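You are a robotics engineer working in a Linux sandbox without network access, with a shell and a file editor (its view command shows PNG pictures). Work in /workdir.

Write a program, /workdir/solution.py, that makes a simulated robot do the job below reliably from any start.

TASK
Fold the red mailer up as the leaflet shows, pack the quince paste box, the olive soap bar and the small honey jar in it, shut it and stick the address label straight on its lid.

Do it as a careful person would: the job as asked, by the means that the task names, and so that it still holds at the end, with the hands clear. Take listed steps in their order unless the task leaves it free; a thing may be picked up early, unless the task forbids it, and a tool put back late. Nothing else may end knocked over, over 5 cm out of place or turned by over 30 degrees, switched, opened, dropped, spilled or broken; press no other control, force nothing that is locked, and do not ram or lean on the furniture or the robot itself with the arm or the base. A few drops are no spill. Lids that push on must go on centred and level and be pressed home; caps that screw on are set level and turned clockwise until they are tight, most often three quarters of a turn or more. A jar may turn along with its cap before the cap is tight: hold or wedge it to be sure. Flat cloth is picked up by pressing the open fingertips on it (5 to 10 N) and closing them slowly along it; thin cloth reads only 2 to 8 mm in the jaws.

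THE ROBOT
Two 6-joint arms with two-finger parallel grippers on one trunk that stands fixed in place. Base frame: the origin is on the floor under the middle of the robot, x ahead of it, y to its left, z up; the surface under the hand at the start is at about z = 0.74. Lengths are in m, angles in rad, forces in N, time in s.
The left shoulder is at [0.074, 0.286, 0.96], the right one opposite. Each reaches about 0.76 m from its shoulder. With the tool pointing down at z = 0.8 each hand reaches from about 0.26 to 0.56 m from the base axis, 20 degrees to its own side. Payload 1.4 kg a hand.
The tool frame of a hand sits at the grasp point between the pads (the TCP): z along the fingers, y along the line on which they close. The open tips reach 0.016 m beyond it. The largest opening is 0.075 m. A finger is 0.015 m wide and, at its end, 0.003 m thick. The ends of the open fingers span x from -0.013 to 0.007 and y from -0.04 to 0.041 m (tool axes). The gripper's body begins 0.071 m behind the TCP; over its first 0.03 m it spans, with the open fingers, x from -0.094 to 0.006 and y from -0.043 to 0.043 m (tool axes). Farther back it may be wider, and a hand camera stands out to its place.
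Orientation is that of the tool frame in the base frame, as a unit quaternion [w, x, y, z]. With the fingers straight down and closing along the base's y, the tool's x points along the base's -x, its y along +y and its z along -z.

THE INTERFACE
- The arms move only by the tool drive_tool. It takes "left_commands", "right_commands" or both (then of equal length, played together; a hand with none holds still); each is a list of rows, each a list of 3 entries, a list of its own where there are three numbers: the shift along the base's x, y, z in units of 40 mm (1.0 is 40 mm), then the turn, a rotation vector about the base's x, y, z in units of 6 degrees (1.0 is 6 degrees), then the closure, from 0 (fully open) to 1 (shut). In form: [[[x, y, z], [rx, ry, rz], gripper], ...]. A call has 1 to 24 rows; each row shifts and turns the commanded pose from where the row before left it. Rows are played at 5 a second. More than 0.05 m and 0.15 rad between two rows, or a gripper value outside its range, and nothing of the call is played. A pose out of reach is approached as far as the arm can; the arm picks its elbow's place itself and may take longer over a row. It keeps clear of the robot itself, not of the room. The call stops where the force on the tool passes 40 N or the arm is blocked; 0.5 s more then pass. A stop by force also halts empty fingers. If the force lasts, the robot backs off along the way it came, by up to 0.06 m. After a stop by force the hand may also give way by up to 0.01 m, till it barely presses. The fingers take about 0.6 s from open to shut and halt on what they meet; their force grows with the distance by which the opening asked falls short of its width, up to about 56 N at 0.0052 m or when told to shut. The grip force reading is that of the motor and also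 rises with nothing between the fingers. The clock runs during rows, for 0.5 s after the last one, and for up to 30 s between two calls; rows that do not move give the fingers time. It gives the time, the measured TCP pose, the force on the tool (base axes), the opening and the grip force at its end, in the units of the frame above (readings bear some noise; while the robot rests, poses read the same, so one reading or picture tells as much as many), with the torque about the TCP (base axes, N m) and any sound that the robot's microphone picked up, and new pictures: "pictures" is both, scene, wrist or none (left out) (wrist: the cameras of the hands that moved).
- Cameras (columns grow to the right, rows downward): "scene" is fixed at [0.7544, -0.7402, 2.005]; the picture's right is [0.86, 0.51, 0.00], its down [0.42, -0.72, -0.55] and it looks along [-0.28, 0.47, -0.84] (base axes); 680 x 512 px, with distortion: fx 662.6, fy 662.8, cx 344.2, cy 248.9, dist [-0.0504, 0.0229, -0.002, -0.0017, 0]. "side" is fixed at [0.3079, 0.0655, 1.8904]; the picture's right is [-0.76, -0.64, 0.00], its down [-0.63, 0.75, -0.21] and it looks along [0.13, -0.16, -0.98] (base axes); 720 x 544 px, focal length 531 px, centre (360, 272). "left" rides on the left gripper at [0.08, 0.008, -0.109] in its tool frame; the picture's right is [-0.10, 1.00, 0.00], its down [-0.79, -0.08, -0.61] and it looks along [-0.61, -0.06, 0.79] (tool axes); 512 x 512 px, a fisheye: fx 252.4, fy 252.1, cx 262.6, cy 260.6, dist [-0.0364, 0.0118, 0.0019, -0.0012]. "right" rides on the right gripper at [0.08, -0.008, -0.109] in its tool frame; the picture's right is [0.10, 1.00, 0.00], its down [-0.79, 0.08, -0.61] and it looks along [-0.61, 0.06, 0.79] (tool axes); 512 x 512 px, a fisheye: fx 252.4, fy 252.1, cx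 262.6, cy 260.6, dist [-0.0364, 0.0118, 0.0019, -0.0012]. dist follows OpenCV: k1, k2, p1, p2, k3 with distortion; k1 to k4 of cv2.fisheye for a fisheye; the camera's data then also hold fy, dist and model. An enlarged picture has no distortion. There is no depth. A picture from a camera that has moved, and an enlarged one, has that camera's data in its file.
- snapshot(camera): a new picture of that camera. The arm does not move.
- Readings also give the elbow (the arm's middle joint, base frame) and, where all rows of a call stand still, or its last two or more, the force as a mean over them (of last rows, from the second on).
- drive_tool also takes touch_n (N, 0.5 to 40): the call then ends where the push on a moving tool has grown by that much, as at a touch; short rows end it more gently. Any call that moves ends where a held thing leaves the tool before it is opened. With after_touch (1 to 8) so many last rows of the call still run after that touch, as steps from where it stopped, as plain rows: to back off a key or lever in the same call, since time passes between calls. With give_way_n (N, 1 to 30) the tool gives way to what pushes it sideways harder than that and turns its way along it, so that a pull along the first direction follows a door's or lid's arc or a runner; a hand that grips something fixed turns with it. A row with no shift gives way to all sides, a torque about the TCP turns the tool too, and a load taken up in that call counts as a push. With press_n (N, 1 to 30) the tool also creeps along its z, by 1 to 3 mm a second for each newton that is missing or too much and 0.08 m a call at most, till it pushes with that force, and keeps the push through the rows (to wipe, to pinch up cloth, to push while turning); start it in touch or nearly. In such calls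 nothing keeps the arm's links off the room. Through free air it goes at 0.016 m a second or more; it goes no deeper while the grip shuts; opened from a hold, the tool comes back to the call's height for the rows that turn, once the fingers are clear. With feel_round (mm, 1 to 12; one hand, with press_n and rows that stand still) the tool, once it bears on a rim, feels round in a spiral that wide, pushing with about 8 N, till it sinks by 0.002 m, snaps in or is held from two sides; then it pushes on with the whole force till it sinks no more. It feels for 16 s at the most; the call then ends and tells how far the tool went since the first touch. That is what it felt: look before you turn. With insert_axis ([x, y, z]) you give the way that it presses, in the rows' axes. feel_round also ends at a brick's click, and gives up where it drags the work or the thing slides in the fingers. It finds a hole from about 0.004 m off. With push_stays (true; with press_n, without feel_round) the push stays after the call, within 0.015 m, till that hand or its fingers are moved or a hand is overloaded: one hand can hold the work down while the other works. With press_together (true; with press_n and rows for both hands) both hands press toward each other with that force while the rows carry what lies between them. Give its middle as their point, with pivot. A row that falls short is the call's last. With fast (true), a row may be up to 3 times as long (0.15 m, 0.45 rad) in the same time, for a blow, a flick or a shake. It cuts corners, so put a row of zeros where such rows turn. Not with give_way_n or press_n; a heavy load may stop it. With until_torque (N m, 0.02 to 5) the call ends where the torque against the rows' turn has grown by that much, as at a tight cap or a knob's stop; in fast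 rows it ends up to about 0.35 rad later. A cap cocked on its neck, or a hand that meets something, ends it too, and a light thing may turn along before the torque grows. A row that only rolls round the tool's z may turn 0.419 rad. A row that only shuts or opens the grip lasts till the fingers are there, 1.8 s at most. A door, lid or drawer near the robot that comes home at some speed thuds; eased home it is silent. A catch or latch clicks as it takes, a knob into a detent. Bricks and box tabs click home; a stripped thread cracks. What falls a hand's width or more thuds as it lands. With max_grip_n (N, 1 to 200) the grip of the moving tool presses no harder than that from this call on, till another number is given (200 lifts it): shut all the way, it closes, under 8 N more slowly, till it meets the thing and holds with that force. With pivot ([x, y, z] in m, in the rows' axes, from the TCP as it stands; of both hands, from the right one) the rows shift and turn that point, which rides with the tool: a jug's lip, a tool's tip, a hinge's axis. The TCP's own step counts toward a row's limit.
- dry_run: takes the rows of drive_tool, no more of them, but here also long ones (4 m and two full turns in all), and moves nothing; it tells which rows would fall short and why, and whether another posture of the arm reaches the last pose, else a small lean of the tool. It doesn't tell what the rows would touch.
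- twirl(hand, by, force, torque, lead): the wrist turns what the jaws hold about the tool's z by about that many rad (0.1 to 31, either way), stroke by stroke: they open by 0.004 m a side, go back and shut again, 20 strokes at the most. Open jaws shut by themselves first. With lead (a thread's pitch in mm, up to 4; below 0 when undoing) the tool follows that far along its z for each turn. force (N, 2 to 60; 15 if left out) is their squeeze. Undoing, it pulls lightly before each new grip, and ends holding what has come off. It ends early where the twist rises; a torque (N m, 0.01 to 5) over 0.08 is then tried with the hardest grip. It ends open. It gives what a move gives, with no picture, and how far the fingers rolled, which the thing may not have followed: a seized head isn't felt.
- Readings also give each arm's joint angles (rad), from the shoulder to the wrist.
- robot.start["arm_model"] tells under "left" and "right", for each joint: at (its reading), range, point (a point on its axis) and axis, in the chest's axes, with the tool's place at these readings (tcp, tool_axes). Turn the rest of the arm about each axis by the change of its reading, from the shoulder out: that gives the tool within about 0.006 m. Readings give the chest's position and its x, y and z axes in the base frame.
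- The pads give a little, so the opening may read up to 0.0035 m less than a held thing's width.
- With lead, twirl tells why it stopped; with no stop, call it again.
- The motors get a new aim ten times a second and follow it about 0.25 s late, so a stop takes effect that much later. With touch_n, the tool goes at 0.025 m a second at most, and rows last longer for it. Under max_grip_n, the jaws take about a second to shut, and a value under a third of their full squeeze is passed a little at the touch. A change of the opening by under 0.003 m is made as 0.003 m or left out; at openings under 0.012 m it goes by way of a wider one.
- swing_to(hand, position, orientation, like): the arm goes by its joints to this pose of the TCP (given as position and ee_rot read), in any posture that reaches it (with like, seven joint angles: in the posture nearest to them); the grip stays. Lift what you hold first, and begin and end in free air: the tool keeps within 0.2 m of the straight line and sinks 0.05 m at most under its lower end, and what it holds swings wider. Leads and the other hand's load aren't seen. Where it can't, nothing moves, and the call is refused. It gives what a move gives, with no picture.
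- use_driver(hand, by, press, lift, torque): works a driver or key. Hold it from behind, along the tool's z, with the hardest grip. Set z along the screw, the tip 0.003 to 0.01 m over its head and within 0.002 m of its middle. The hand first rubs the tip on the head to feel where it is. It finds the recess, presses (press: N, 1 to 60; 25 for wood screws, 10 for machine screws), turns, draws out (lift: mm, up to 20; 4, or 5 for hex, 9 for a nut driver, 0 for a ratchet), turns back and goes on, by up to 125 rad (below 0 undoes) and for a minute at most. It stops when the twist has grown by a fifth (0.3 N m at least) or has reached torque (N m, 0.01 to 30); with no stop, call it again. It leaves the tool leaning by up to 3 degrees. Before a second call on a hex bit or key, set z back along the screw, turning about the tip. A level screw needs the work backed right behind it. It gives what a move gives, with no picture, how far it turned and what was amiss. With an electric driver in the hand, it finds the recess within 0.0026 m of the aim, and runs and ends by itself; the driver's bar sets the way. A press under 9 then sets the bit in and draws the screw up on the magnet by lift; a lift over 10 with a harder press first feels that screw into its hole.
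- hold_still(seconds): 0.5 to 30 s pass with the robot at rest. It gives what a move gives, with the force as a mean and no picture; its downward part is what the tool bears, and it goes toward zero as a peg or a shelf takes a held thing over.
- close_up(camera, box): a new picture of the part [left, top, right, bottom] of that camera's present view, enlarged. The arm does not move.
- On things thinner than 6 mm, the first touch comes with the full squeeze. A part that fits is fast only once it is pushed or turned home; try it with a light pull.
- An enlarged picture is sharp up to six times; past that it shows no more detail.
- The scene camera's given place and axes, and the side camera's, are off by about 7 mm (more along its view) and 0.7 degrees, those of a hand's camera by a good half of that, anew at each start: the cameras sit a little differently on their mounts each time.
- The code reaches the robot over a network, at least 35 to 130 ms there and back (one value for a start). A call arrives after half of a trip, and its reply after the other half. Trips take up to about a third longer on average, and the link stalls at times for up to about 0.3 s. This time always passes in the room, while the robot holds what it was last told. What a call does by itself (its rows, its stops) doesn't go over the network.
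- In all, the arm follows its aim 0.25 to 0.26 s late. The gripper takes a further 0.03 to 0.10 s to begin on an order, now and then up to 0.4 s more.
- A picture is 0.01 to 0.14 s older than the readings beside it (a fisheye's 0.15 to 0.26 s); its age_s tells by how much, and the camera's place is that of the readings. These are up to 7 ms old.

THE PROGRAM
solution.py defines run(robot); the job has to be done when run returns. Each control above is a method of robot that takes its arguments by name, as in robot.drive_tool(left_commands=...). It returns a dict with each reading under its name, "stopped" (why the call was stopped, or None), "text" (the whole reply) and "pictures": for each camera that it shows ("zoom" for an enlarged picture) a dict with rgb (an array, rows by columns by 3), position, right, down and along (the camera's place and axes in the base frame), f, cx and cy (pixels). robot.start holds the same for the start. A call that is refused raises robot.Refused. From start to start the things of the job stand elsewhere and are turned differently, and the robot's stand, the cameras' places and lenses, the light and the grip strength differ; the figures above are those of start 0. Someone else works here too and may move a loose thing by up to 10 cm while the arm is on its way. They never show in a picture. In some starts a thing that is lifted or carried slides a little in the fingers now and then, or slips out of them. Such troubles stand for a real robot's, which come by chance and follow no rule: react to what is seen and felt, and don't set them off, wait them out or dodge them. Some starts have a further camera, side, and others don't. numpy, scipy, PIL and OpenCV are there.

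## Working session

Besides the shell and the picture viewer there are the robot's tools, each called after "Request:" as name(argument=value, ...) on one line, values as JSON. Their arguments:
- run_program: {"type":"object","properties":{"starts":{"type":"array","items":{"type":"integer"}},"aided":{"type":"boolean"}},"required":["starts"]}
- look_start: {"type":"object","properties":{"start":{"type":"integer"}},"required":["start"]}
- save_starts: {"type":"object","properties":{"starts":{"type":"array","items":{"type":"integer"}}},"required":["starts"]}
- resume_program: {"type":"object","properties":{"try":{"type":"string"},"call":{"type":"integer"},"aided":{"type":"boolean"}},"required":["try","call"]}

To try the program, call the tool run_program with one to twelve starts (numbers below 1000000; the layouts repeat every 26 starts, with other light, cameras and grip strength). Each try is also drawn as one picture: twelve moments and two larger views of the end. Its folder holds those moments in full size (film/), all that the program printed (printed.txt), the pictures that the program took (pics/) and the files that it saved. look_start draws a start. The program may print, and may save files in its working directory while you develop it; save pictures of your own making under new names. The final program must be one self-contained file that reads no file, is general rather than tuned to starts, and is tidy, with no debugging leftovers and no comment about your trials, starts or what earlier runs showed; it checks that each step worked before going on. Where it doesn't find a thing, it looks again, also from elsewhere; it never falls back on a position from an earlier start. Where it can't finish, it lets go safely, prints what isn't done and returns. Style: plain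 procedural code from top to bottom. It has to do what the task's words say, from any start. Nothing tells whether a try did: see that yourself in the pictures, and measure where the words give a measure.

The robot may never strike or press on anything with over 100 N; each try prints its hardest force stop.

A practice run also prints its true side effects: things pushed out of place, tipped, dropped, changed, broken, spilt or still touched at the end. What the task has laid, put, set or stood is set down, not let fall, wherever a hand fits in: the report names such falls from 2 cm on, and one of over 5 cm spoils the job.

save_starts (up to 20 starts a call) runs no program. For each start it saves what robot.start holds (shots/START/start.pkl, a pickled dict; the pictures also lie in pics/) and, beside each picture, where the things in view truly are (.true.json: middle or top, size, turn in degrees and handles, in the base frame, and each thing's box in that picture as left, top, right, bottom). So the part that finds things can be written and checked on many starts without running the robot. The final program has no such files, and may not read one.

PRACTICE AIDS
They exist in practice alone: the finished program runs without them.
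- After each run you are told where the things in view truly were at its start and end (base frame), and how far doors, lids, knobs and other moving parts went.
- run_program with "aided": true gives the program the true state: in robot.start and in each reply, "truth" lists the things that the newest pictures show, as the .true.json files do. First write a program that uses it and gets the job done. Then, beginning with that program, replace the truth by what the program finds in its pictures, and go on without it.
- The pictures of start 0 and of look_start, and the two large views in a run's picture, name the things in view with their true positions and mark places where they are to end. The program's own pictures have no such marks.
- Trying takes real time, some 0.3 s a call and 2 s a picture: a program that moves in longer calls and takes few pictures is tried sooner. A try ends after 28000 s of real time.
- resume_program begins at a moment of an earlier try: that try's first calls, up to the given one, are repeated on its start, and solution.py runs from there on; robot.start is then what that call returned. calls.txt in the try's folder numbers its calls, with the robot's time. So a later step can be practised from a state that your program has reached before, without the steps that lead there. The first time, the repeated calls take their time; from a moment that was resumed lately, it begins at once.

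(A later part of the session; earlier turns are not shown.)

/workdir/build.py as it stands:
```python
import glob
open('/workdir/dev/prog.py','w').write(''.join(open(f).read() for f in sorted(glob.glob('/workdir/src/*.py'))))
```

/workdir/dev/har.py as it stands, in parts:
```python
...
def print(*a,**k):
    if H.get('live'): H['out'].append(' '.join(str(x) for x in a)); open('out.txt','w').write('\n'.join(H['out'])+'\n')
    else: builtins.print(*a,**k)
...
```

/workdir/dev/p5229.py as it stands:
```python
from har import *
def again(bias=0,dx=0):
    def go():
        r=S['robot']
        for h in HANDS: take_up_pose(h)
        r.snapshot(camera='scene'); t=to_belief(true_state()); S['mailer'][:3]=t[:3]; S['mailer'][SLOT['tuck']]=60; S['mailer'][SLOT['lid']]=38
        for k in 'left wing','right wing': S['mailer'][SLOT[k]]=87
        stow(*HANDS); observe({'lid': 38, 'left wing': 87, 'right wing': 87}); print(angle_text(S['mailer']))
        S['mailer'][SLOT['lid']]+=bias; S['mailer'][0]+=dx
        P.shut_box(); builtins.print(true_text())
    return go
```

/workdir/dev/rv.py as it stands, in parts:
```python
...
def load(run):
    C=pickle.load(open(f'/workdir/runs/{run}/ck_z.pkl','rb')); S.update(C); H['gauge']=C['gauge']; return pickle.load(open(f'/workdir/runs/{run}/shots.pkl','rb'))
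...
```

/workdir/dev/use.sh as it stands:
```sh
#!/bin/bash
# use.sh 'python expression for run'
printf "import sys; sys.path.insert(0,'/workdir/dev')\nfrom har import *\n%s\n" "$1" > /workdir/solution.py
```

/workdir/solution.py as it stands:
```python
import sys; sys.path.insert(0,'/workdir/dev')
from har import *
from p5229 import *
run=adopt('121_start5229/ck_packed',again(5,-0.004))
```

Request:
resume_program(try="120_start5229", call=821, aided=true)

```text
start 5229: the program ran to its end; ended at 1396 s after 37 calls; force stops 1, the hardest at 40 N; side effects: none; picture: runs/125_start5229/film.png
truly, at the start (base frame, m): red mailer middle [0.332, 0.036, 0.741], turned -80.0 degrees; quince paste box middle [0.263, 0.446, 0.749], turned 131.0 degrees; red mailer inside top [0.336, 0.036, 0.743], turned -80.0 degrees; olive soap bar middle [0.359, 0.36, 0.749], turned -65.0 degrees; small honey jar middle [0.247, -0.275, 0.759], turned -104.0 degrees; address label middle [0.333, -0.383, 0.815], turned -110.0 degrees; red mailer right outer wall middle [0.353, -0.092, 0.741], turned to 0.0 degrees (shut 90.0, open 0.0); red mailer right wall top middle [0.359, -0.127, 0.741], turned to 0.0 degrees (shut 90.0, open 0.0); red mailer left back ear middle [0.402, 0.172, 0.741], turned to 0.0 degrees (shut 90.0, open 0.0); red mailer left outer wall middle [0.31, 0.164, 0.741], turned to 0.0 degrees (shut 90.0, open 0.0); red mailer right front ear middle [0.262, -0.1, 0.741], turned to -0.0 degrees (shut 90.0, open 0.0); red mailer left wall top middle [0.305, 0.198, 0.741], turned to 0.0 degrees (shut 90.0, open 0.0); red mailer right inner wall middle [0.365, -0.161, 0.741], turned to 0.0 degrees (shut 90.0, open 0.0); red mailer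 left inner wall middle [0.299, 0.232, 0.741], turned to 0.0 degrees (shut 90.0, open 0.0); red mailer right back ear middle [0.443, -0.07, 0.741], turned to 0.0 degrees (shut 90.0, open 0.0); red mailer left front ear middle [0.221, 0.141, 0.741], turned to -0.0 degrees (shut 90.0, open 0.0)
truly, at the end (base frame, m): red mailer middle [0.384, 0.018, 0.741], turned -90.0 degrees; quince paste box middle [0.383, 0.061, 0.752], turned 4.0 degrees; red mailer inside top [0.388, 0.018, 0.743], turned -90.0 degrees; olive soap bar middle [0.366, -0.008, 0.752], turned 89.0 degrees; address label middle [0.333, -0.383, 0.815], turned -110.0 degrees; label feeder middle [0.372, -0.396, 0.777], turned -110.0 degrees; red mailer left wall top middle [0.384, 0.113, 0.804], turned to 94.8 degrees (shut 90.0, open 0.0); red mailer left front ear middle [0.35, 0.113, 0.772], turned to 89.5 degrees (shut 90.0, open 0.0); red mailer left outer wall middle [0.384, 0.117, 0.773], turned to 89.6 degrees (shut 90.0, open 0.0); red mailer left lid wing middle [0.385, 0.105, 0.779], turned to 89.0 degrees (shut 90.0, open 0.0); red mailer left inner wall middle [0.384, 0.109, 0.773], turned to 84.6 degrees (shut 90.0, open 0.0); red mailer right wall top middle [0.383, -0.077, 0.804], turned to 93.7 degrees (shut 90.0, open 0.0); red mailer left back ear middle [0.418, 0.113, 0.771], turned to 89.6 degrees (shut 90.0, open 0.0); red mailer right front ear middle [0.349, -0.077, 0.772], turned to 89.5 degrees (shut 90.0, open 0.0); red mailer right outer wall middle [0.383, -0.08, 0.773], turned to 89.6 degrees (shut 90.0, open 0.0); red mailer right inner wall middle [0.383, -0.073, 0.773], turned to 85.7 degrees (shut 90.0, open 0.0)
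truly, parts that move: red mailer right outer wall turns from 90 (shut) to 0 (open) degrees: 0 at the start, -0.2 to 90.4 on the way, 89.6 at the end; red mailer right wall top turns from 90 (shut) to 0 (open) degrees: 0 at the start, -0.4 to 98.9 on the way, 93.7 at the end; red mailer left back ear turns from 90 (shut) to 0 (open) degrees: 0 at the start, -78.1 to 150.6 on the way, 89.6 at the end; red mailer left outer wall turns from 90 (shut) to 0 (open) degrees: 0 at the start, -0.1 to 90.4 on the way, 89.6 at the end; red mailer right front ear turns from 90 (shut) to 0 (open) degrees: -0 at the start, -64.8 to 163.2 on the way, 89.5 at the end; red mailer left wall top turns from 90 (shut) to 0 (open) degrees: 0 at the start, 0 to 99.4 on the way, 94.8 at the end; red mailer right inner wall turns from 90 (shut) to 0 (open) degrees: 0 at the start, 0 to 109.8 on the way, 85.7 at the end; red mailer left inner wall turns from 90 (shut) to 0 (open) degrees: 0 at the start, 0 to 98.9 on the way, 84.6 at the end
[384 18 -90] lf=90 rf=90 lb=90 LO=90 LT=95 LI=85 RO=90 RT=94 RI=86 lw=89 rw=89
```

```bash
cd /workdir; cp dev/prog.py solution.py; cut -c1-200 runs/125_start5229/out.txt; python3 dev/lg.py 125_start5229 12 30
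```

```text
9  n507 0.86 e(1 -0 0.4)  [387 18 -90] lf=90 rf=90 LT=95 RO=90 RT=94 RI=86 lid=36 lw=86 rw=86 tk=61
F=88 B=94 lf=90 rf=89 lb=86 rb=86 LO=91 LT=92 LI=88 RO=90 RT=92 RI=88 lid=34 lw=86 rw=85 tk=62
36 lower_lid/shut_lid n605 0.82 e(0 0 0.1) rw-4 [384 18 -90] LO=90 LI=85 lw=89 rw=89
== ck z call 37 t=1395.8 real=73
12 shut_lid r(3 69 58)e(-0 -1 -1)w0 B=91 rf=90 lb=90 LT=95 RO=90 RT=94 RI=86 lid=36 lw=86 rw=86 tk=61 box=385 18 -90
13 shut_lid 
14 shut_lid tk=64
15 shut_lid l(3 -31 159)e(2 -1 2)w48 lid=38 lw=87 rw=87 tk=76
16 shut_lid l(3 -32 157)e(2 1 2)w48 r(2 67 57)e(-1 -2 -2)w0 lid=39 tk=79
17 shut_lid l(2 -38 145)e(3 3 5)w45 F=90 lid=44 lw=88 rw=88 tk=81
18 shut_lid l(1 -38 132)e(3 5 6)w45 lid=48 tk=91
19 shut_lid l(0 -37 121)e(3 4 5)w41 lid=52 tk=99
20 shut_lid l(-0 -35 115)e(3 3 5)w38 lid=54 tk=105
21 shut_lid l(0 -35 111)e(3 4 5)w36 lid=56 tk=110
22 shut_lid l(0 -35 102)e(3 7 9)w36 lid=61 tk=114
23 shut_lid l(1 -38 89)e(3 9 11)w36 lid=69 tk=113
24 shut_lid l(1 -41 79)e(3 10 11)w36 lf=90 lid=76 lw=89 rw=89 tk=109
25 shut_lid l(1 -52 92)e(1 3 -0)w53 r(4 82 60)e(-1 -1 1)w0 lid=74 tk=101 box=384 18 -90
26 shut_lid l(-0 -62 76)e(-1 -0 -5)w61 r(2 90 95)e(-2 -3 -3)w0 LO=90 LI=84 lid=85 tk=94
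27 shut_lid l(-3 -69 63)e(-4 -1 -4)w70 r(3 91 97)e(-1 -2 -1)w0 F=89 LI=85 lid=91 tk=88
28 shut_lid 
29 shut_lid l(1 -62 140)e(1 5 2)w70 r(94 98 136)e(-0 -0 -1)w0 
30 stow 
```

```bash
cd /workdir; python3 - <<'E'
import pickle
for l in pickle.load(open('/workdir/runs/125_start5229/log.pkl','rb'))[:6]: print(l[0],l[1],round(l[2],1),l[4][:16],l[4][-34:])
E
sed -n '819,828p' runs/120_start5229/calls.txt | tr '\n' ';'; echo; sed -n '819,828p' runs/124_start5229/calls.txt| tr '\n' ';'; echo; sed -n '819,823p' runs/125_start5229/calls.txt| tr '\n' ';'; ls runs/125_start5229/pics runs/124_start5229/pics | tr '\n' ' '
```

```text
4 stow:425 1332.2 [387 18 -90] lf= =94 RI=86 lid=36 lw=86 rw=86 tk=61
5 observe:1243 1335.2 [387 18 -90] lf= =94 RI=86 lid=36 lw=86 rw=86 tk=61
10 stow:425 1340.0 [387 18 -90] lf= =94 RI=86 lid=36 lw=86 rw=86 tk=61
11 shut_lid:1917 1345.4 [387 18 -90] B=9 =94 RI=86 lid=36 lw=86 rw=86 tk=61
12 shut_lid:1918 1348.4 [385 18 -90] B=9 =94 RI=86 lid=36 lw=86 rw=86 tk=61
13 shut_lid:1919 1353.9 [385 18 -90] B=9 =90 RT=94 RI=86 lid=36 lw=86 rw=86
819 1327.3 s snapshot;820 1328.4 s hold_still;821 1328.5 s snapshot;822 1331.0 s drive_tool;823 1336.4 s drive_tool;824 1339.4 s drive_tool;825 1344.8 s drive_tool;826 1347.2 s drive_tool;827 1348.3 s drive_tool;828 1349.5 s drive_tool;
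819 1327.3 s snapshot;820 1328.4 s hold_still;821 1328.5 s snapshot;822 1331.0 s drive_tool;823 1336.4 s drive_tool;824 1339.4 s drive_tool;825 1344.8 s drive_tool;826 1347.2 s drive_tool;827 1348.3 s drive_tool;828 1348.4 s snapshot;
819 1327.3 s snapshot;820 1328.4 s hold_still;821 1328.5 s snapshot;822 1329.2 s swing_to;823 1330.0 s swing_to;runs/124_start5229/pics: 892_scene.json 892_scene.png 894_scene.json 894_scene.png 895_zoom.json 895_zoom.png  runs/125_start5229/pics: 884_right.json 884_right.png 887_scene.json 887_scene.png 891_left.json 891_left.png 893_right.json 893_right.png 918_left.json 918_left.png 920_right.json 920_right.png 
```

```bash
cd /workdir/runs; python3 - <<'E'
import cv2,numpy as np,json
a=cv2.imread('120_start5229/pics/883_right.png'); b=cv2.imread('125_start5229/pics/884_right.png')
print(np.abs(a.astype(int)-b).mean(), json.load(open('120_start5229/pics/883_right.json'))['position'], json.load(open('125_start5229/pics/884_right.json'))['position'])
c=lambda i:cv2.resize(i[60:260,220:420],(500,500),interpolation=cv2.INTER_CUBIC)
cv2.imwrite('/tmp/m.png',np.hstack([c(a),c(b),c(np.clip(np.abs(a.astype(int)-b)*4,0,255).astype('uint8'))]))
E
```

```text
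7.245301564534505 [0.2454, -0.1816, 1.0885] [0.2453, -0.1817, 1.0886]
```

View /tmp/m.png

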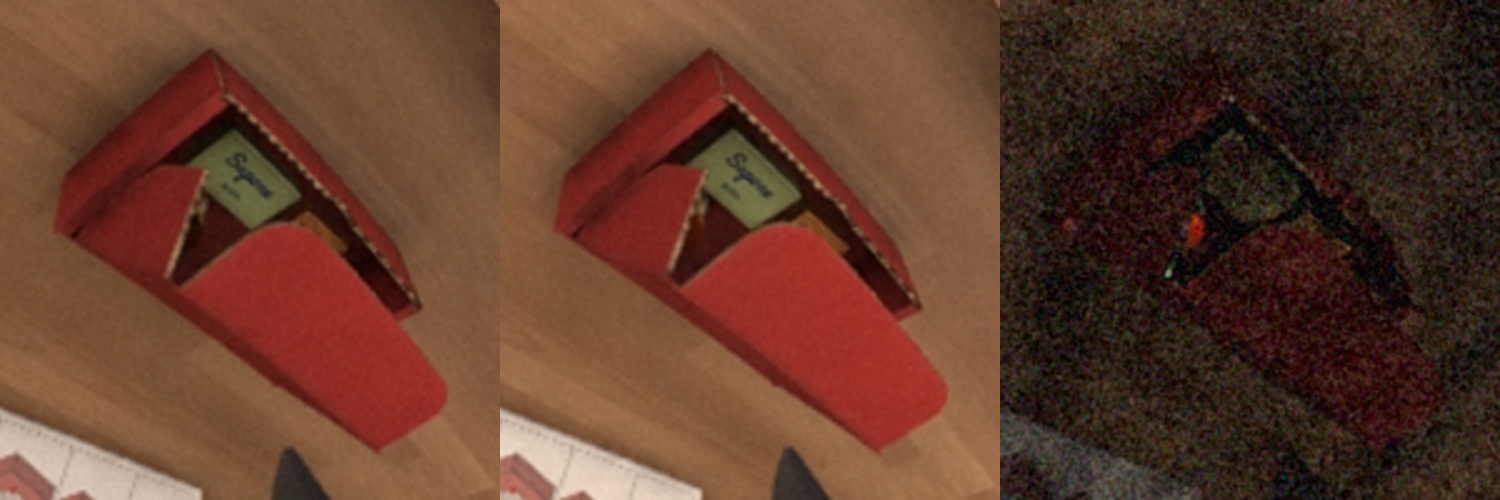

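```bash
cd /workdir; dev/use.sh "from p5229 import *
run=adopt('121_start5229/ck_packed',again(16,-0.012))"
```

```text
(no output)
```

Request:
resume_program(try="120_start5229", call=821, aided=true)

```text
start 5229: the program ran to its end; ended at 1479 s after 78 calls; force stops 0; side effects: none; picture: runs/126_start5229/film.png
truly, at the start (base frame, m): red mailer middle [0.332, 0.036, 0.741], turned -80.0 degrees; quince paste box middle [0.263, 0.446, 0.749], turned 131.0 degrees; red mailer inside top [0.336, 0.036, 0.743], turned -80.0 degrees; olive soap bar middle [0.359, 0.36, 0.749], turned -65.0 degrees; small honey jar middle [0.247, -0.275, 0.759], turned -104.0 degrees; address label middle [0.333, -0.383, 0.815], turned -110.0 degrees; red mailer right outer wall middle [0.353, -0.092, 0.741], turned to 0.0 degrees (shut 90.0, open 0.0); red mailer right wall top middle [0.359, -0.127, 0.741], turned to 0.0 degrees (shut 90.0, open 0.0); red mailer left back ear middle [0.402, 0.172, 0.741], turned to 0.0 degrees (shut 90.0, open 0.0); red mailer left outer wall middle [0.31, 0.164, 0.741], turned to 0.0 degrees (shut 90.0, open 0.0); red mailer right front ear middle [0.262, -0.1, 0.741], turned to -0.0 degrees (shut 90.0, open 0.0); red mailer left wall top middle [0.305, 0.198, 0.741], turned to 0.0 degrees (shut 90.0, open 0.0); red mailer right inner wall middle [0.365, -0.161, 0.741], turned to 0.0 degrees (shut 90.0, open 0.0); red mailer left inner wall middle [0.299, 0.232, 0.741], turned to 0.0 degrees (shut 90.0, open 0.0); red mailer right back ear middle [0.443, -0.07, 0.741], turned to 0.0 degrees (shut 90.0, open 0.0); red mailer left front ear middle [0.221, 0.141, 0.741], turned to -0.0 degrees (shut 90.0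, open 0.0)
truly, at the end (base frame, m): red mailer middle [0.385, 0.029, 0.741], turned -100.0 degrees; address label middle [0.333, -0.383, 0.815], turned -110.0 degrees; label feeder middle [0.372, -0.396, 0.777], turned -110.0 degrees; red mailer left wall top middle [0.401, 0.123, 0.804], turned to 94.7 degrees (shut 90.0, open 0.0); red mailer left outer wall middle [0.401, 0.126, 0.773], turned to 89.6 degrees (shut 90.0, open 0.0); red mailer left lid wing middle [0.4, 0.115, 0.779], turned to 89.0 degrees (shut 90.0, open 0.0); red mailer left inner wall middle [0.4, 0.119, 0.773], turned to 84.6 degrees (shut 90.0, open 0.0); red mailer right wall top middle [0.369, -0.065, 0.804], turned to 93.5 degrees (shut 90.0, open 0.0); red mailer right outer wall middle [0.368, -0.068, 0.773], turned to 89.6 degrees (shut 90.0, open 0.0); red mailer right inner wall middle [0.37, -0.061, 0.773], turned to 85.8 degrees (shut 90.0, open 0.0); red mailer right lid wing middle [0.371, -0.057, 0.779], turned to 89.0 degrees (shut 90.0, open 0.0); red mailer lid middle [0.385, 0.029, 0.802], turned to 91.0 degrees (shut 90.0, open 0.0); red mailer front wall middle [0.324, 0.04, 0.773], turned to 89.2 degrees (shut 90.0, open 0.0); red mailer tuck flap middle [0.327, 0.039, 0.772], turned to 88.6 degrees (shut 90.0, open 0.0); red mailer back wall middle [0.445, 0.019, 0.773], turned to 91.2 degrees (shut 90.0, open 0.0)
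truly, parts that move: red mailer right outer wall turns from 90 (shut) to 0 (open) degrees: 0 at the start, 0 to 89.6 on the way, 89.6 at the end; red mailer right wall top turns from 90 (shut) to 0 (open) degrees: 0 at the start, 0 to 94.3 on the way, 93.5 at the end; red mailer left back ear turns from 90 (shut) to 0 (open) degrees: 0 at the start, 0 to 0 on the way, 0 at the end; red mailer left outer wall turns from 90 (shut) to 0 (open) degrees: 0 at the start, 0 to 89.6 on the way, 89.6 at the end; red mailer right front ear turns from 90 (shut) to 0 (open) degrees: -0 at the start, -0 to -0 on the way, -0 at the end; red mailer left wall top turns from 90 (shut) to 0 (open) degrees: 0 at the start, 0 to 94.8 on the way, 94.7 at the end; red mailer right inner wall turns from 90 (shut) to 0 (open) degrees: 0 at the start, 0 to 85.8 on the way, 85.8 at the end; red mailer left inner wall turns from 90 (shut) to 0 (open) degrees: 0 at the start, 0 to 84.6 on the way, 84.6 at the end
[385 29 -100] F=89 LO=90 LT=95 LI=85 RO=90 RT=94 RI=86 lid=91 lw=89 rw=89
```

```bash
cd /workdir; cp dev/prog.py solution.py; cut -c1-200 runs/126_start5229/out.txt; python3 dev/lg.py 126_start5229 12 30 lid,tk,box,lw,rw
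```

```text
9  n507 0.87 e(1 -1 0.4)  [387 18 -90] LO=90 LT=95 LI=84 RO=90 RT=94 RI=86 lid=36 lw=86 rw=86 tk=61
F=88 B=94 lf=90 rf=89 lb=86 rb=86 LO=91 LT=92 LI=88 RO=90 RT=92 RI=88 lid=34 lw=86 rw=85 tk=62
36 lower_lid/shut_lid n581 0.82 e(2 -1 0.6) lw+13 rw+12 [400 21 -99] lid=24 lw=73 rw=74 tk=76
51 lower_lid/enter_wings n476 0.89 e(2 -0 0.4)  [392 27 -100] F=91 lid=41 lw=88 rw=88
77 lower_lid/shut_lid n527 0.79 e(1 1 0.9) lid-10 [385 29 -100] lid=91 tk=89
== ck z call 78 t=1478.8 real=177
12 shut_lid r(5 67 59)e(1 3 -0)w0 lid=36 lw=86 rw=86 tk=61 box=384 18 -90
13 shut_lid 
14 shut_lid l(2 -53 150)e(1 -4 0)w48 tk=66 box=383 18 -90
15 shut_lid l(2 -50 141)e(1 -2 6)w48 r(5 68 59)e(1 5 0)w0 lid=38 lw=87 rw=87 tk=87
16 shut_lid l(5 -41 150)e(1 -5 -1)w48 r(1 66 61)e(-0 8 1)w0 lid=33 lw=86 rw=86 box=389 20 -94
17 shut_lid l(5 -39 148)e(-1 -2 6)w45 tk=95
18 shut_lid l(9 -38 130)e(-1 3 5)w45 r(1 64 62)e(-1 9 2)w0 lid=32 lw=84 rw=85 tk=125 box=392 22 -96
19 shut_lid l(6 -39 118)e(-4 2 1)w41 lid=31 rw=84 tk=127
20 shut_lid l(8 -37 110)e(-5 1 -2)w38 tk=131 box=391 22 -96
21 shut_lid tk=132
22 shut_lid l(11 -32 105)e(-4 10 6)w38 tk=139
23 shut_lid l(12 -36 90)e(-3 12 8)w38 lid=29 lw=83 rw=83 tk=124 box=388 23 -97
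24 shut_lid l(14 -38 80)e(-3 13 9)w38 lid=27 lw=82 rw=82 tk=110 box=385 24 -98
25 shut_lid l(18 -79 85)e(-2 -15 -7)w52 r(-3 71 59)e(-1 -1 0)w0 lid=25 lw=79 rw=79 tk=100 box=392 25 -101
26 shut_lid l(16 -91 69)e(-6 -19 -11)w60 r(-5 80 96)e(-1 -1 -2)w0 box=393 25 -101
27 shut_lid l(15 -98 62)e(-8 -17 -5)w70 r(-5 78 97)e(-1 -0 -1)w0 lid=24 tk=101 box=396 24 -101
28 shut_lid lid=25
29 shut_lid l(21 -82 141)e(4 2 2)w70 r(85 94 135)e(1 0 -2)w0 lid=24 lw=73 rw=74 tk=76 box=400 21 -99
30 stow 
```

```bash
cd /workdir; python3 build.py; cp dev/prog.py solution.py; cp dev/prog.py dev/prog_127.py; diff dev/prog_120.py solution.py | grep '^>' | cut -c1-150
```

```text
> # For each stage: where the mailer lies, the farthest it may move left, a disc (y, radius) and oblongs that must be clear.
>              ears=((0.465, 0.04), 0.12, (0, 0.25), ((-0.05, -0.275), (0.09, 0.295)), ((0, -0.255), (0.2, 0))),
>     (ahead, radius), *oblongs = ROOMS[stage][2:]
>     return min((np.linalg.norm(local - (0, ahead), axis=1) - radius).min(),
>                *(np.maximum(low - local, local - high).max(1).min() for low, high in oblongs))
>         go_to({hand: free(175, 0, 85, (-5, 15, 45))})
>         follow({hand: [free(185, 122, 85, (-5, 24, 50)), free(140, 127, 65, (-5, 23, 50)), free(122, 127, 21, (-5, 22, 50))]}, speed=0.18)
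>     go_to({'right': behind_box(100, 120, x=150)})
>     go_to({'left': astride_tuck(start, tuck, 26, 48, 40, x=-140)})
>     follow({'left': [astride_tuck(start, tuck, 26, 48, 35), astride_tuck(start, tuck, 26, 48, 8)]})
>     for *shape, push in ((start - 3, 64, 26, 48, 0.5), (46, 70, 30, 48, 1), (43, 78, 35, 46, 1.5), (40, 90, 36, 44, 2.5),
>                          (38, 101, 35, 41, 3), (35, 111, 33, 38, 3.5), (33, 114, 32, 36, 3.5), (26, 114, 32, 36, 3.5),
>                          (20, 113, 32, 36, 3.5), (16, 112, 32, 36, 3.5)):
> def lower_lid():
>     if gape() < 61:
>         shut_lid()
>     else:
>         enter_wings()
> 
> 
>     persist('the lid does not shut', lambda: gape() < 5, lower_lid, creases=('tuck', 'lid', 'left wing', 'right wing'), tries=12)
```

Request:
run_program(starts=[5234,5235,5238,5239,5240,5246,5249,5250,5253,5254,5255,5270])

```text
start 5234: the program ran to its end; ended at 2160 s after 1236 calls; force stops 0; side effects: none; picture: runs/127_start5234/film.png
truly, at the start (base frame, m): red mailer middle [0.508, -0.128, 0.741], turned 87.0 degrees; quince paste box middle [0.355, 0.26, 0.749], turned 117.0 degrees; red mailer inside top [0.504, -0.128, 0.743], turned 87.0 degrees; olive soap bar middle [0.458, 0.299, 0.749], turned 117.0 degrees; small honey jar middle [0.291, -0.481, 0.759], turned 89.0 degrees; address label middle [0.378, -0.458, 0.815], turned -102.0 degrees; red mailer right lid wing middle [0.328, -0.009, 0.741], turned to 0.0 degrees (shut 90.0, open 0.0); red mailer right back ear middle [0.422, -0.001, 0.741], turned to 0.0 degrees (shut 90.0, open 0.0); red mailer left lid wing middle [0.317, -0.23, 0.741], turned to 0.0 degrees (shut 90.0, open 0.0); red mailer right inner wall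 middle [0.517, 0.071, 0.741], turned to 0.0 degrees (shut 90.0, open 0.0); red mailer right wall top middle [0.516, 0.037, 0.741], turned to 0.0 degrees (shut 90.0, open 0.0); red mailer right outer wall middle [0.514, 0.002, 0.741], turned to 0.0 degrees (shut 90.0, open 0.0); red mailer left back ear middle [0.41, -0.246, 0.741], turned to 0.0 degrees (shut 90.0, open 0.0); red mailer lid middle [0.323, -0.119, 0.741], turned to -0.0 degrees (shut 90.0, open 0.0); red mailer tuck flap middle [0.236, -0.115, 0.741], turned to -0.0 degrees (shut 90.0, open 0.0); red mailer back wall middle [0.415, -0.124, 0.741], turned to -0.0 degrees (shut 90.0, open 0.0)
truly, at the end (base frame, m): red mailer middle [0.46, 0.0, 0.741], turned -124.0 degrees; quince paste box middle [0.479, 0.045, 0.752], turned 151.0 degrees; olive soap bar middle [0.431, -0.016, 0.752], turned -118.0 degrees; small honey jar middle [0.464, -0.056, 0.762], turned -133.0 degrees; address label middle [0.378, -0.458, 0.815], turned -102.0 degrees; label feeder middle [0.417, -0.466, 0.777], turned -102.0 degrees; red mailer right wall top middle [0.407, -0.079, 0.805], turned to 87.9 degrees (shut 90.0, open 0.0); red mailer right lid wing middle [0.408, -0.071, 0.814], turned to 88.3 degrees (shut 90.0, open 0.0); red mailer right back ear middle [0.435, -0.098, 0.771], turned to 89.6 degrees (shut 90.0, open 0.0); red mailer right outer wall middle [0.406, -0.082, 0.773], turned to 89.6 degrees (shut 90.0, open 0.0); red mailer tuck flap middle [0.401, 0.039, 0.853], turned to 47.9 degrees (shut 90.0, open 0.0); red mailer right inner wall middle [0.41, -0.076, 0.774], turned to 91.4 degrees (shut 90.0, open 0.0); red mailer right front ear middle [0.38, -0.061, 0.771], turned to 89.6 degrees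 (shut 90.0, open 0.0); red mailer left front ear middle [0.485, 0.098, 0.771], turned to 89.6 degrees (shut 90.0, open 0.0); red mailer left lid wing middle [0.505, 0.076, 0.814], turned to 88.3 degrees (shut 90.0, open 0.0); red mailer left wall top middle [0.513, 0.079, 0.804], turned to 93.6 degrees (shut 90.0, open 0.0)
truly, parts that move: red mailer right lid wing turns from 90 (shut) to 0 (open) degrees: 0 at the start, 0 to 130.2 on the way, 88.3 at the end; red mailer right back ear turns from 90 (shut) to 0 (open) degrees: 0 at the start, -77.9 to 148.4 on the way, 89.6 at the end; red mailer left lid wing turns from 90 (shut) to 0 (open) degrees: 0 at the start, -1.8 to 128.5 on the way, 88.3 at the end; red mailer right inner wall turns from 90 (shut) to 0 (open) degrees: 0 at the start, 0 to 111.7 on the way, 91.4 at the end; red mailer right wall top turns from 90 (shut) to 0 (open) degrees: 0 at the start, -0.5 to 99.4 on the way, 87.9 at the end; red mailer right outer wall turns from 90 (shut) to 0 (open) degrees: 0 at the start, 0 to 90.4 on the way, 89.6 at the end; red mailer left back ear turns from 90 (shut) to 0 (open) degrees: 0 at the start, -77.9 to 152.4 on the way, 89.6 at the end; red mailer lid turns from 90 (shut) to 0 (open) degrees: -0 at the start, -20.9 to 87.4 on the way, 59.8 at the end
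Stopped, as the lid does not shut. Not done: shutting the lid, the label.

start 5235: the program ran to its end; ended at 1564 s after 971 calls; force stops 0; side effects: none; picture: runs/127_start5235/film.png
truly, at the start (base frame, m): red mailer middle [0.554, -0.001, 0.741], turned 65.0 degrees; quince paste box middle [0.501, 0.35, 0.749], turned 169.0 degrees; red mailer inside top [0.55, 0.0, 0.743], turned 65.0 degrees; olive soap bar middle [0.68, 0.29, 0.749], turned 136.0 degrees; small honey jar middle [0.423, -0.263, 0.759], turned 22.0 degrees; address label middle [0.667, -0.373, 0.815], turned -55.0 degrees; red mailer right lid wing middle [0.434, 0.178, 0.741], turned to 0.0 degrees (shut 90.0, open 0.0); red mailer tuck flap middle [0.308, 0.116, 0.741], turned to -0.0 degrees (shut 90.0, open 0.0); red mailer left inner wall middle [0.468, -0.181, 0.741], turned to 0.0 degrees (shut 90.0, open 0.0); red mailer lid middle [0.387, 0.078, 0.741], turned to -0.0 degrees (shut 90.0, open 0.0); red mailer left wall top middle [0.483, -0.15, 0.741], turned to 0.0 degrees (shut 90.0, open 0.0); red mailer left back ear middle [0.418, -0.072, 0.741], turned to 0.0 degrees (shut 90.0, open 0.0); red mailer left outer wall middle [0.498, -0.119, 0.741], turned to 0.0 degrees (shut 90.0, open 0.0); red mailer right back ear middle [0.523, 0.149, 0.741], turned to 0.0 degrees (shut 90.0, open 0.0); red mailer back wall middle [0.469, 0.039, 0.741], turned to -0.0 degrees (shut 90.0, open 0.0); red mailer left lid wing middle [0.339, -0.021, 0.741], turned to 0.0 degrees (shut 90.0, open 0.0)
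truly, at the end (base frame, m): red mailer middle [0.433, 0.012, 0.741], turned -59.0 degrees; quince paste box middle [0.409, 0.05, 0.752], turned -147.0 degrees; red mailer inside top [0.436, 0.014, 0.743], turned -59.0 degrees; olive soap bar middle [0.43, -0.02, 0.752], turned 121.0 degrees; small honey jar middle [0.481, -0.002, 0.762], turned 46.0 degrees; address label middle [0.432, 0.008, 0.804], turned -58.0 degrees; red mailer left wall top middle [0.384, 0.094, 0.804], turned to 94.0 degrees (shut 90.0, open 0.0); red mailer left back ear middle [0.413, 0.111, 0.771], turned to 89.6 degrees (shut 90.0, open 0.0); red mailer left outer wall middle [0.382, 0.097, 0.773], turned to 89.6 degrees (shut 90.0, open 0.0); red mailer left lid wing middle [0.388, 0.087, 0.779], turned to 89.0 degrees (shut 90.0, open 0.0); red mailer left inner wall middle [0.386, 0.091, 0.773], turned to 85.3 degrees (shut 90.0, open 0.0); red mailer left front ear middle [0.354, 0.076, 0.772], turned to 89.6 degrees (shut 90.0, open 0.0); red mailer right front ear middle [0.453, -0.087, 0.772], turned to 89.5 degrees (shut 90.0, open 0.0); red mailer right wall top middle [0.482, -0.069, 0.805], turned to 84.9 degrees (shut 90.0, open 0.0); red mailer right outer wall middle [0.484, -0.072, 0.773], turned to 89.6 degrees (shut 90.0, open 0.0); red mailer right lid wing middle [0.479, -0.062, 0.779], turned to 89.1 degrees (shut 90.0, open 0.0)
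truly, parts that move: red mailer right lid wing turns from 90 (shut) to 0 (open) degrees: 0 at the start, 0 to 130.7 on the way, 89.1 at the end; red mailer tuck flap turns from 90 (shut) to 0 (open) degrees: -0 at the start, -0 to 109.9 on the way, 88.1 at the end; red mailer left inner wall turns from 90 (shut) to 0 (open) degrees: 0 at the start, -2.6 to 110.3 on the way, 85.3 at the end; red mailer lid turns from 90 (shut) to 0 (open) degrees: -0 at the start, -20.5 to 91.5 on the way, 91.5 at the end; red mailer left wall top turns from 90 (shut) to 0 (open) degrees: 0 at the start, -3.3 to 99.3 on the way, 94 at the end; red mailer left back ear turns from 90 (shut) to 0 (open) degrees: 0 at the start, -77.9 to 149.6 on the way, 89.6 at the end; red mailer left outer wall turns from 90 (shut) to 0 (open) degrees: 0 at the start, -0.8 to 90.4 on the way, 89.6 at the end; red mailer right back ear turns from 90 (shut) to 0 (open) degrees: 0 at the start, -77.9 to 154.3 on the way, 89.6 at the end
The mailer is folded, packed, shut and labelled.

start 5238: the program ran to its end; ended at 2008 s after 1153 calls; force stops 0; side effects: none; picture: runs/127_start5238/film.png
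truly, at the start (base frame, m): red mailer middle [0.482, -0.04, 0.741], turned 130.0 degrees; quince paste box middle [0.461, 0.26, 0.749], turned 135.0 degrees; red mailer inside top [0.479, -0.042, 0.743], turned 130.0 degrees; olive soap bar middle [0.297, 0.283, 0.749], turned 57.0 degrees; small honey jar middle [0.417, -0.441, 0.759], turned -49.0 degrees; address label middle [0.523, -0.316, 0.815], turned -128.0 degrees; red mailer right inner wall middle [0.353, 0.112, 0.741], turned to 0.0 degrees (shut 90.0, open 0.0); red mailer right back ear middle [0.333, -0.006, 0.741], turned to 0.0 degrees (shut 90.0, open 0.0); red mailer right wall top middle [0.375, 0.086, 0.741], turned to 0.0 degrees (shut 90.0, open 0.0); red mailer right outer wall middle [0.398, 0.059, 0.741], turned to 0.0 degrees (shut 90.0, open 0.0); red mailer right lid wing middle [0.269, -0.075, 0.741], turned to 0.0 degrees (shut 90.0, open 0.0); red mailer right front ear middle [0.473, 0.113, 0.741], turned to -0.0 degrees (shut 90.0, open 0.0); red mailer back wall middle [0.411, -0.1, 0.741], turned to -0.0 degrees (shut 90.0, open 0.0); red mailer lid middle [0.341, -0.159, 0.741], turned to -0.0 degrees (shut 90.0, open 0.0); red mailer tuck flap middle [0.274, -0.216, 0.741], turned to -0.0 degrees (shut 90.0, open 0.0); red mailer front wall middle [0.553, 0.02, 0.741], turned to 0.0 degrees (shut 90.0, open 0.0)
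truly, at the end (base frame, m): red mailer middle [0.496, -0.017, 0.741], turned -92.0 degrees; quince paste box middle [0.488, 0.03, 0.752], turned 180.0 degrees; red mailer inside top [0.5, -0.017, 0.743], turned -92.0 degrees; olive soap bar middle [0.469, -0.043, 0.752], turned -92.0 degrees; small honey jar middle [0.523, -0.062, 0.762], turned -28.0 degrees; address label middle [0.523, -0.316, 0.815], turned -128.0 degrees; label feeder middle [0.555, -0.341, 0.777], turned -128.0 degrees; red mailer right lid wing middle [0.488, -0.105, 0.814], turned to 88.3 degrees (shut 90.0, open 0.0); red mailer right wall top middle [0.492, -0.112, 0.804], turned to 92.8 degrees (shut 90.0, open 0.0); red mailer right front ear middle [0.459, -0.111, 0.771], turned to 89.6 degrees (shut 90.0, open 0.0); red mailer right outer wall middle [0.492, -0.116, 0.773], turned to 89.6 degrees (shut 90.0, open 0.0); red mailer right inner wall middle [0.492, -0.109, 0.773], turned to 86.5 degrees (shut 90.0, open 0.0); red mailer left front ear middle [0.466, 0.079, 0.771], turned to 89.6 degrees (shut 90.0, open 0.0); red mailer left lid wing middle [0.494, 0.071, 0.814], turned to 88.3 degrees (shut 90.0, open 0.0); red mailer left wall top middle [0.499, 0.078, 0.804], turned to 93.5 degrees (shut 90.0, open 0.0); red mailer tuck flap middle [0.425, -0.015, 0.854], turned to 48.8 degrees (shut 90.0, open 0.0)
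truly, parts that move: red mailer right inner wall turns from 90 (shut) to 0 (open) degrees: 0 at the start, 0 to 109.7 on the way, 86.5 at the end; red mailer right back ear turns from 90 (shut) to 0 (open) degrees: 0 at the start, -78.1 to 150.5 on the way, 89.6 at the end; red mailer right wall top turns from 90 (shut) to 0 (open) degrees: 0 at the start, 0 to 99.2 on the way, 92.8 at the end; red mailer right outer wall turns from 90 (shut) to 0 (open) degrees: 0 at the start, -0.1 to 90.4 on the way, 89.6 at the end; red mailer right lid wing turns from 90 (shut) to 0 (open) degrees: 0 at the start, -0.2 to 131.9 on the way, 88.3 at the end; red mailer right front ear turns from 90 (shut) to 0 (open) degrees: -0 at the start, -77.6 to 161.7 on the way, 89.6 at the end; red mailer back wall turns from 90 (shut) to 0 (open) degrees: -0 at the start, -0.7 to 161 on the way, 91.2 at the end; red mailer lid turns from 90 (shut) to 0 (open) degrees: -0 at the start, -20.8 to 87.4 on the way, 59.5 at the end
Stopped, as the lid does not shut. Not done: shutting the lid, the label.

start 5239: the program ran to its end; ended at 1678 s after 1002 calls; force stops 0; side effects: none; picture: runs/127_start5239/film.png
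truly, at the start (base frame, m): red mailer middle [0.396, 0.207, 0.741], turned -169.0 degrees; quince paste box middle [0.275, 0.379, 0.749], turned 42.0 degrees; red mailer inside top [0.397, 0.203, 0.743], turned -169.0 degrees; olive soap bar middle [0.437, 0.433, 0.749], turned -71.0 degrees; small honey jar middle [0.336, -0.226, 0.759], turned 153.0 degrees; address label middle [0.469, -0.307, 0.815], turned -66.0 degrees; red mailer right lid wing middle [0.323, 0.004, 0.741], turned to 0.0 degrees (shut 90.0, open 0.0); red mailer right back ear middle [0.293, 0.094, 0.741], turned to 0.0 degrees (shut 90.0, open 0.0); red mailer lid middle [0.431, 0.026, 0.741], turned to -0.0 degrees (shut 90.0, open 0.0); red mailer tuck flap middle [0.448, -0.06, 0.741], turned to -0.0 degrees (shut 90.0, open 0.0); red mailer right front ear middle [0.259, 0.274, 0.741], turned to -0.0 degrees (shut 90.0, open 0.0); red mailer back wall middle [0.414, 0.116, 0.741], turned to -0.0 degrees (shut 90.0, open 0.0); red mailer right wall top middle [0.234, 0.176, 0.741], turned to 0.0 degrees (shut 90.0, open 0.0); red mailer right inner wall middle [0.201, 0.169, 0.741], turned to 0.0 degrees (shut 90.0, open 0.0); red mailer right outer wall middle [0.269, 0.182, 0.741], turned to 0.0 degrees (shut 90.0, open 0.0); red mailer front wall middle [0.379, 0.298, 0.741], turned to 0.0 degrees (shut 90.0, open 0.0)
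truly, at the end (base frame, m): red mailer middle [0.426, 0.012, 0.741], turned -58.0 degrees; quince paste box middle [0.407, 0.053, 0.752], turned 33.0 degrees; red mailer inside top [0.429, 0.014, 0.743], turned -58.0 degrees; olive soap bar middle [0.422, -0.019, 0.752], turned 122.0 degrees; small honey jar middle [0.48, -0.003, 0.762], turned 54.0 degrees; address label middle [0.427, 0.007, 0.804], turned -56.0 degrees; label feeder middle [0.506, -0.29, 0.777], turned -66.0 degrees; red mailer left wall top middle [0.375, 0.092, 0.804], turned to 94.0 degrees (shut 90.0, open 0.0); red mailer left back ear middle [0.404, 0.11, 0.771], turned to 89.6 degrees (shut 90.0, open 0.0); red mailer left outer wall middle [0.374, 0.095, 0.773], turned to 89.6 degrees (shut 90.0, open 0.0); red mailer left lid wing middle [0.38, 0.086, 0.779], turned to 89.0 degrees (shut 90.0, open 0.0); red mailer left inner wall middle [0.377, 0.089, 0.773], turned to 85.3 degrees (shut 90.0, open 0.0); red mailer left front ear middle [0.346, 0.074, 0.772], turned to 89.6 degrees (shut 90.0, open 0.0); red mailer right front ear middle [0.447, -0.087, 0.772], turned to 89.5 degrees (shut 90.0, open 0.0); red mailer right wall top middle [0.476, -0.069, 0.804], turned to 91.8 degrees (shut 90.0, open 0.0); red mailer right outer wall middle [0.478, -0.072, 0.773], turned to 89.6 degrees (shut 90.0, open 0.0)
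truly, parts that move: red mailer right lid wing turns from 90 (shut) to 0 (open) degrees: 0 at the start, -2.8 to 129.5 on the way, 89 at the end; red mailer right back ear turns from 90 (shut) to 0 (open) degrees: 0 at the start, -78.6 to 153.4 on the way, 89.6 at the end; red mailer lid turns from 90 (shut) to 0 (open) degrees: -0 at the start, -21.5 to 91.5 on the way, 91.5 at the end; red mailer tuck flap turns from 90 (shut) to 0 (open) degrees: -0 at the start, -0 to 108.9 on the way, 88.1 at the end; red mailer right front ear turns from 90 (shut) to 0 (open) degrees: -0 at the start, -69.1 to 157.2 on the way, 89.5 at the end; red mailer back wall turns from 90 (shut) to 0 (open) degrees: -0 at the start, -0 to 161.2 on the way, 90.7 at the end; red mailer right wall top turns from 90 (shut) to 0 (open) degrees: 0 at the start, -0.4 to 98.6 on the way, 91.8 at the end; red mailer right inner wall turns from 90 (shut) to 0 (open) degrees: 0 at the start, 0 to 110 on the way, 87.6 at the end
The mailer is folded, packed, shut and labelled.

start 5240: the program ran to its end; ended at 1515 s after 932 calls; force stops 1, the hardest at 40 N; side effects: none; picture: runs/127_start5240/film.png
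truly, at the start (base frame, m): red mailer middle [0.464, -0.036, 0.741], turned -51.0 degrees; quince paste box middle [0.427, 0.401, 0.749], turned 155.0 degrees; red mailer inside top [0.467, -0.033, 0.743], turned -51.0 degrees; olive soap bar middle [0.647, 0.26, 0.749], turned 31.0 degrees; small honey jar middle [0.362, -0.438, 0.759], turned -132.0 degrees; address label middle [0.49, -0.37, 0.815], turned -88.0 degrees; label feeder middle [0.53, -0.369, 0.777], turned -88.0 degrees; red mailer left inner wall middle [0.337, 0.118, 0.741], turned to 0.0 degrees (shut 90.0, open 0.0); red mailer right front ear middle [0.471, -0.189, 0.741], turned to -0.0 degrees (shut 90.0, open 0.0)
truly, at the end (base frame, m): red mailer middle [0.431, 0.021, 0.741], turned -87.0 degrees; quince paste box middle [0.431, 0.065, 0.752], turned -176.0 degrees; red mailer inside top [0.435, 0.021, 0.743], turned -87.0 degrees; olive soap bar middle [0.415, -0.006, 0.752], turned -86.0 degrees; small honey jar middle [0.468, -0.022, 0.762], turned -104.0 degrees; address label middle [0.432, 0.019, 0.804], turned -87.0 degrees; red mailer left wall top middle [0.425, 0.116, 0.804], turned to 94.1 degrees (shut 90.0, open 0.0); red mailer left front ear middle [0.391, 0.114, 0.772], turned to 89.7 degrees (shut 90.0, open 0.0); red mailer left outer wall middle [0.425, 0.119, 0.773], turned to 89.6 degrees (shut 90.0, open 0.0); red mailer left lid wing middle [0.426, 0.108, 0.779], turned to 89.0 degrees (shut 90.0, open 0.0); red mailer left inner wall middle [0.425, 0.112, 0.773], turned to 85.2 degrees (shut 90.0, open 0.0); label feeder middle [0.53, -0.369, 0.777], turned -88.0 degrees; red mailer left back ear middle [0.459, 0.118, 0.771], turned to 89.6 degrees (shut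 90.0, open 0.0); red mailer right wall top middle [0.437, -0.074, 0.804], turned to 94.2 degrees (shut 90.0, open 0.0); red mailer right front ear middle [0.402, -0.076, 0.772], turned to 89.5 degrees (shut 90.0, open 0.0); red mailer right outer wall middle [0.437, -0.077, 0.773], turned to 89.6 degrees (shut 90.0, open 0.0)
truly, parts that move: red mailer left inner wall turns from 90 (shut) to 0 (open) degrees: 0 at the start, 0 to 110 on the way, 85.2 at the end; red mailer right front ear turns from 90 (shut) to 0 (open) degrees: -0 at the start, -78.3 to 156.9 on the way, 89.5 at the end; red mailer left wall top turns from 90 (shut) to 0 (open) degrees: 0 at the start, -1.3 to 99.3 on the way, 94.1 at the end; red mailer front wall turns from 90 (shut) to 0 (open) degrees: 0 at the start, 0 to 161.1 on the way, 89.4 at the end; red mailer left back ear turns from 90 (shut) to 0 (open) degrees: 0 at the start, -78.3 to 148.1 on the way, 89.6 at the end; red mailer left lid wing turns from 90 (shut) to 0 (open) degrees: 0 at the start, -0.7 to 129.3 on the way, 89 at the end; red mailer left outer wall turns from 90 (shut) to 0 (open) degrees: 0 at the start, 0 to 90.4 on the way, 89.6 at the end; red mailer back wall turns from 90 (shut) to 0 (open) degrees: -0 at the start, -0.1 to 161.1 on the way, 90.7 at the end
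The mailer is folded, packed, shut and labelled.

start 5246: the program ran to its end; ended at 1282 s after 767 calls; force stops 0; side effects: none; picture: runs/127_start5246/film.png
truly, at the start (base frame, m): red mailer middle [0.464, 0.197, 0.741], turned -4.0 degrees; quince paste box middle [0.536, 0.538, 0.749], turned -88.0 degrees; red mailer inside top [0.465, 0.201, 0.743], turned -4.0 degrees; olive soap bar middle [0.331, 0.478, 0.749], turned -9.0 degrees; small honey jar middle [0.308, -0.157, 0.759], turned 63.0 degrees; address label middle [0.372, -0.303, 0.815], turned -81.0 degrees; red mailer left lid wing middle [0.367, 0.39, 0.741], turned to 0.0 degrees (shut 90.0, open 0.0); red mailer left back ear middle [0.349, 0.297, 0.741], turned to 0.0 degrees (shut 90.0, open 0.0); red mailer left front ear middle [0.336, 0.114, 0.741], turned to -0.0 degrees (shut 90.0, open 0.0); red mailer left wall top middle [0.3, 0.209, 0.741], turned to 0.0 degrees (shut 90.0, open 0.0); red mailer left outer wall middle [0.335, 0.206, 0.741], turned to 0.0 degrees (shut 90.0, open 0.0); red mailer left inner wall middle [0.266, 0.211, 0.741], turned to 0.0 degrees (shut 90.0, open 0.0); red mailer lid middle [0.477, 0.381, 0.741], turned to -0.0 degrees (shut 90.0, open 0.0); red mailer back wall middle [0.471, 0.29, 0.741], turned to -0.0 degrees (shut 90.0, open 0.0); red mailer front wall middle [0.458, 0.104, 0.741], turned to 0.0 degrees (shut 90.0, open 0.0); red mailer tuck flap middle [0.484, 0.468, 0.741], turned to -0.0 degrees (shut 90.0, open 0.0)
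truly, at the end (base frame, m): red mailer middle [0.413, 0.044, 0.741], turned -93.0 degrees; quince paste box middle [0.428, 0.109, 0.752], turned 177.0 degrees; red mailer inside top [0.417, 0.044, 0.743], turned -93.0 degrees; olive soap bar middle [0.396, 0.055, 0.752], turned -92.0 degrees; small honey jar middle [0.371, -0.448, 0.759], turned 61.0 degrees; address label middle [0.372, -0.303, 0.815], turned -81.0 degrees; label feeder middle [0.412, -0.296, 0.777], turned -81.0 degrees; red mailer left lid wing middle [0.461, 0.136, 0.867], turned to 73.0 degrees (shut 90.0, open 0.0); red mailer left wall top middle [0.418, 0.139, 0.804], turned to 94.2 degrees (shut 90.0, open 0.0); red mailer left front ear middle [0.384, 0.141, 0.772], turned to 89.5 degrees (shut 90.0, open 0.0); red mailer left outer wall middle [0.418, 0.143, 0.773], turned to 89.6 degrees (shut 90.0, open 0.0); red mailer left inner wall middle [0.418, 0.136, 0.773], turned to 85.1 degrees (shut 90.0, open 0.0); red mailer left back ear middle [0.452, 0.137, 0.771], turned to 89.5 degrees (shut 90.0, open 0.0); red mailer right lid wing middle [0.451, -0.052, 0.867], turned to 72.7 degrees (shut 90.0, open 0.0); red mailer front wall middle [0.351, 0.048, 0.773], turned to 89.5 degrees (shut 90.0, open 0.0); red mailer right wall top middle [0.407, -0.051, 0.805], turned to 89.9 degrees (shut 90.0, open 0.0)
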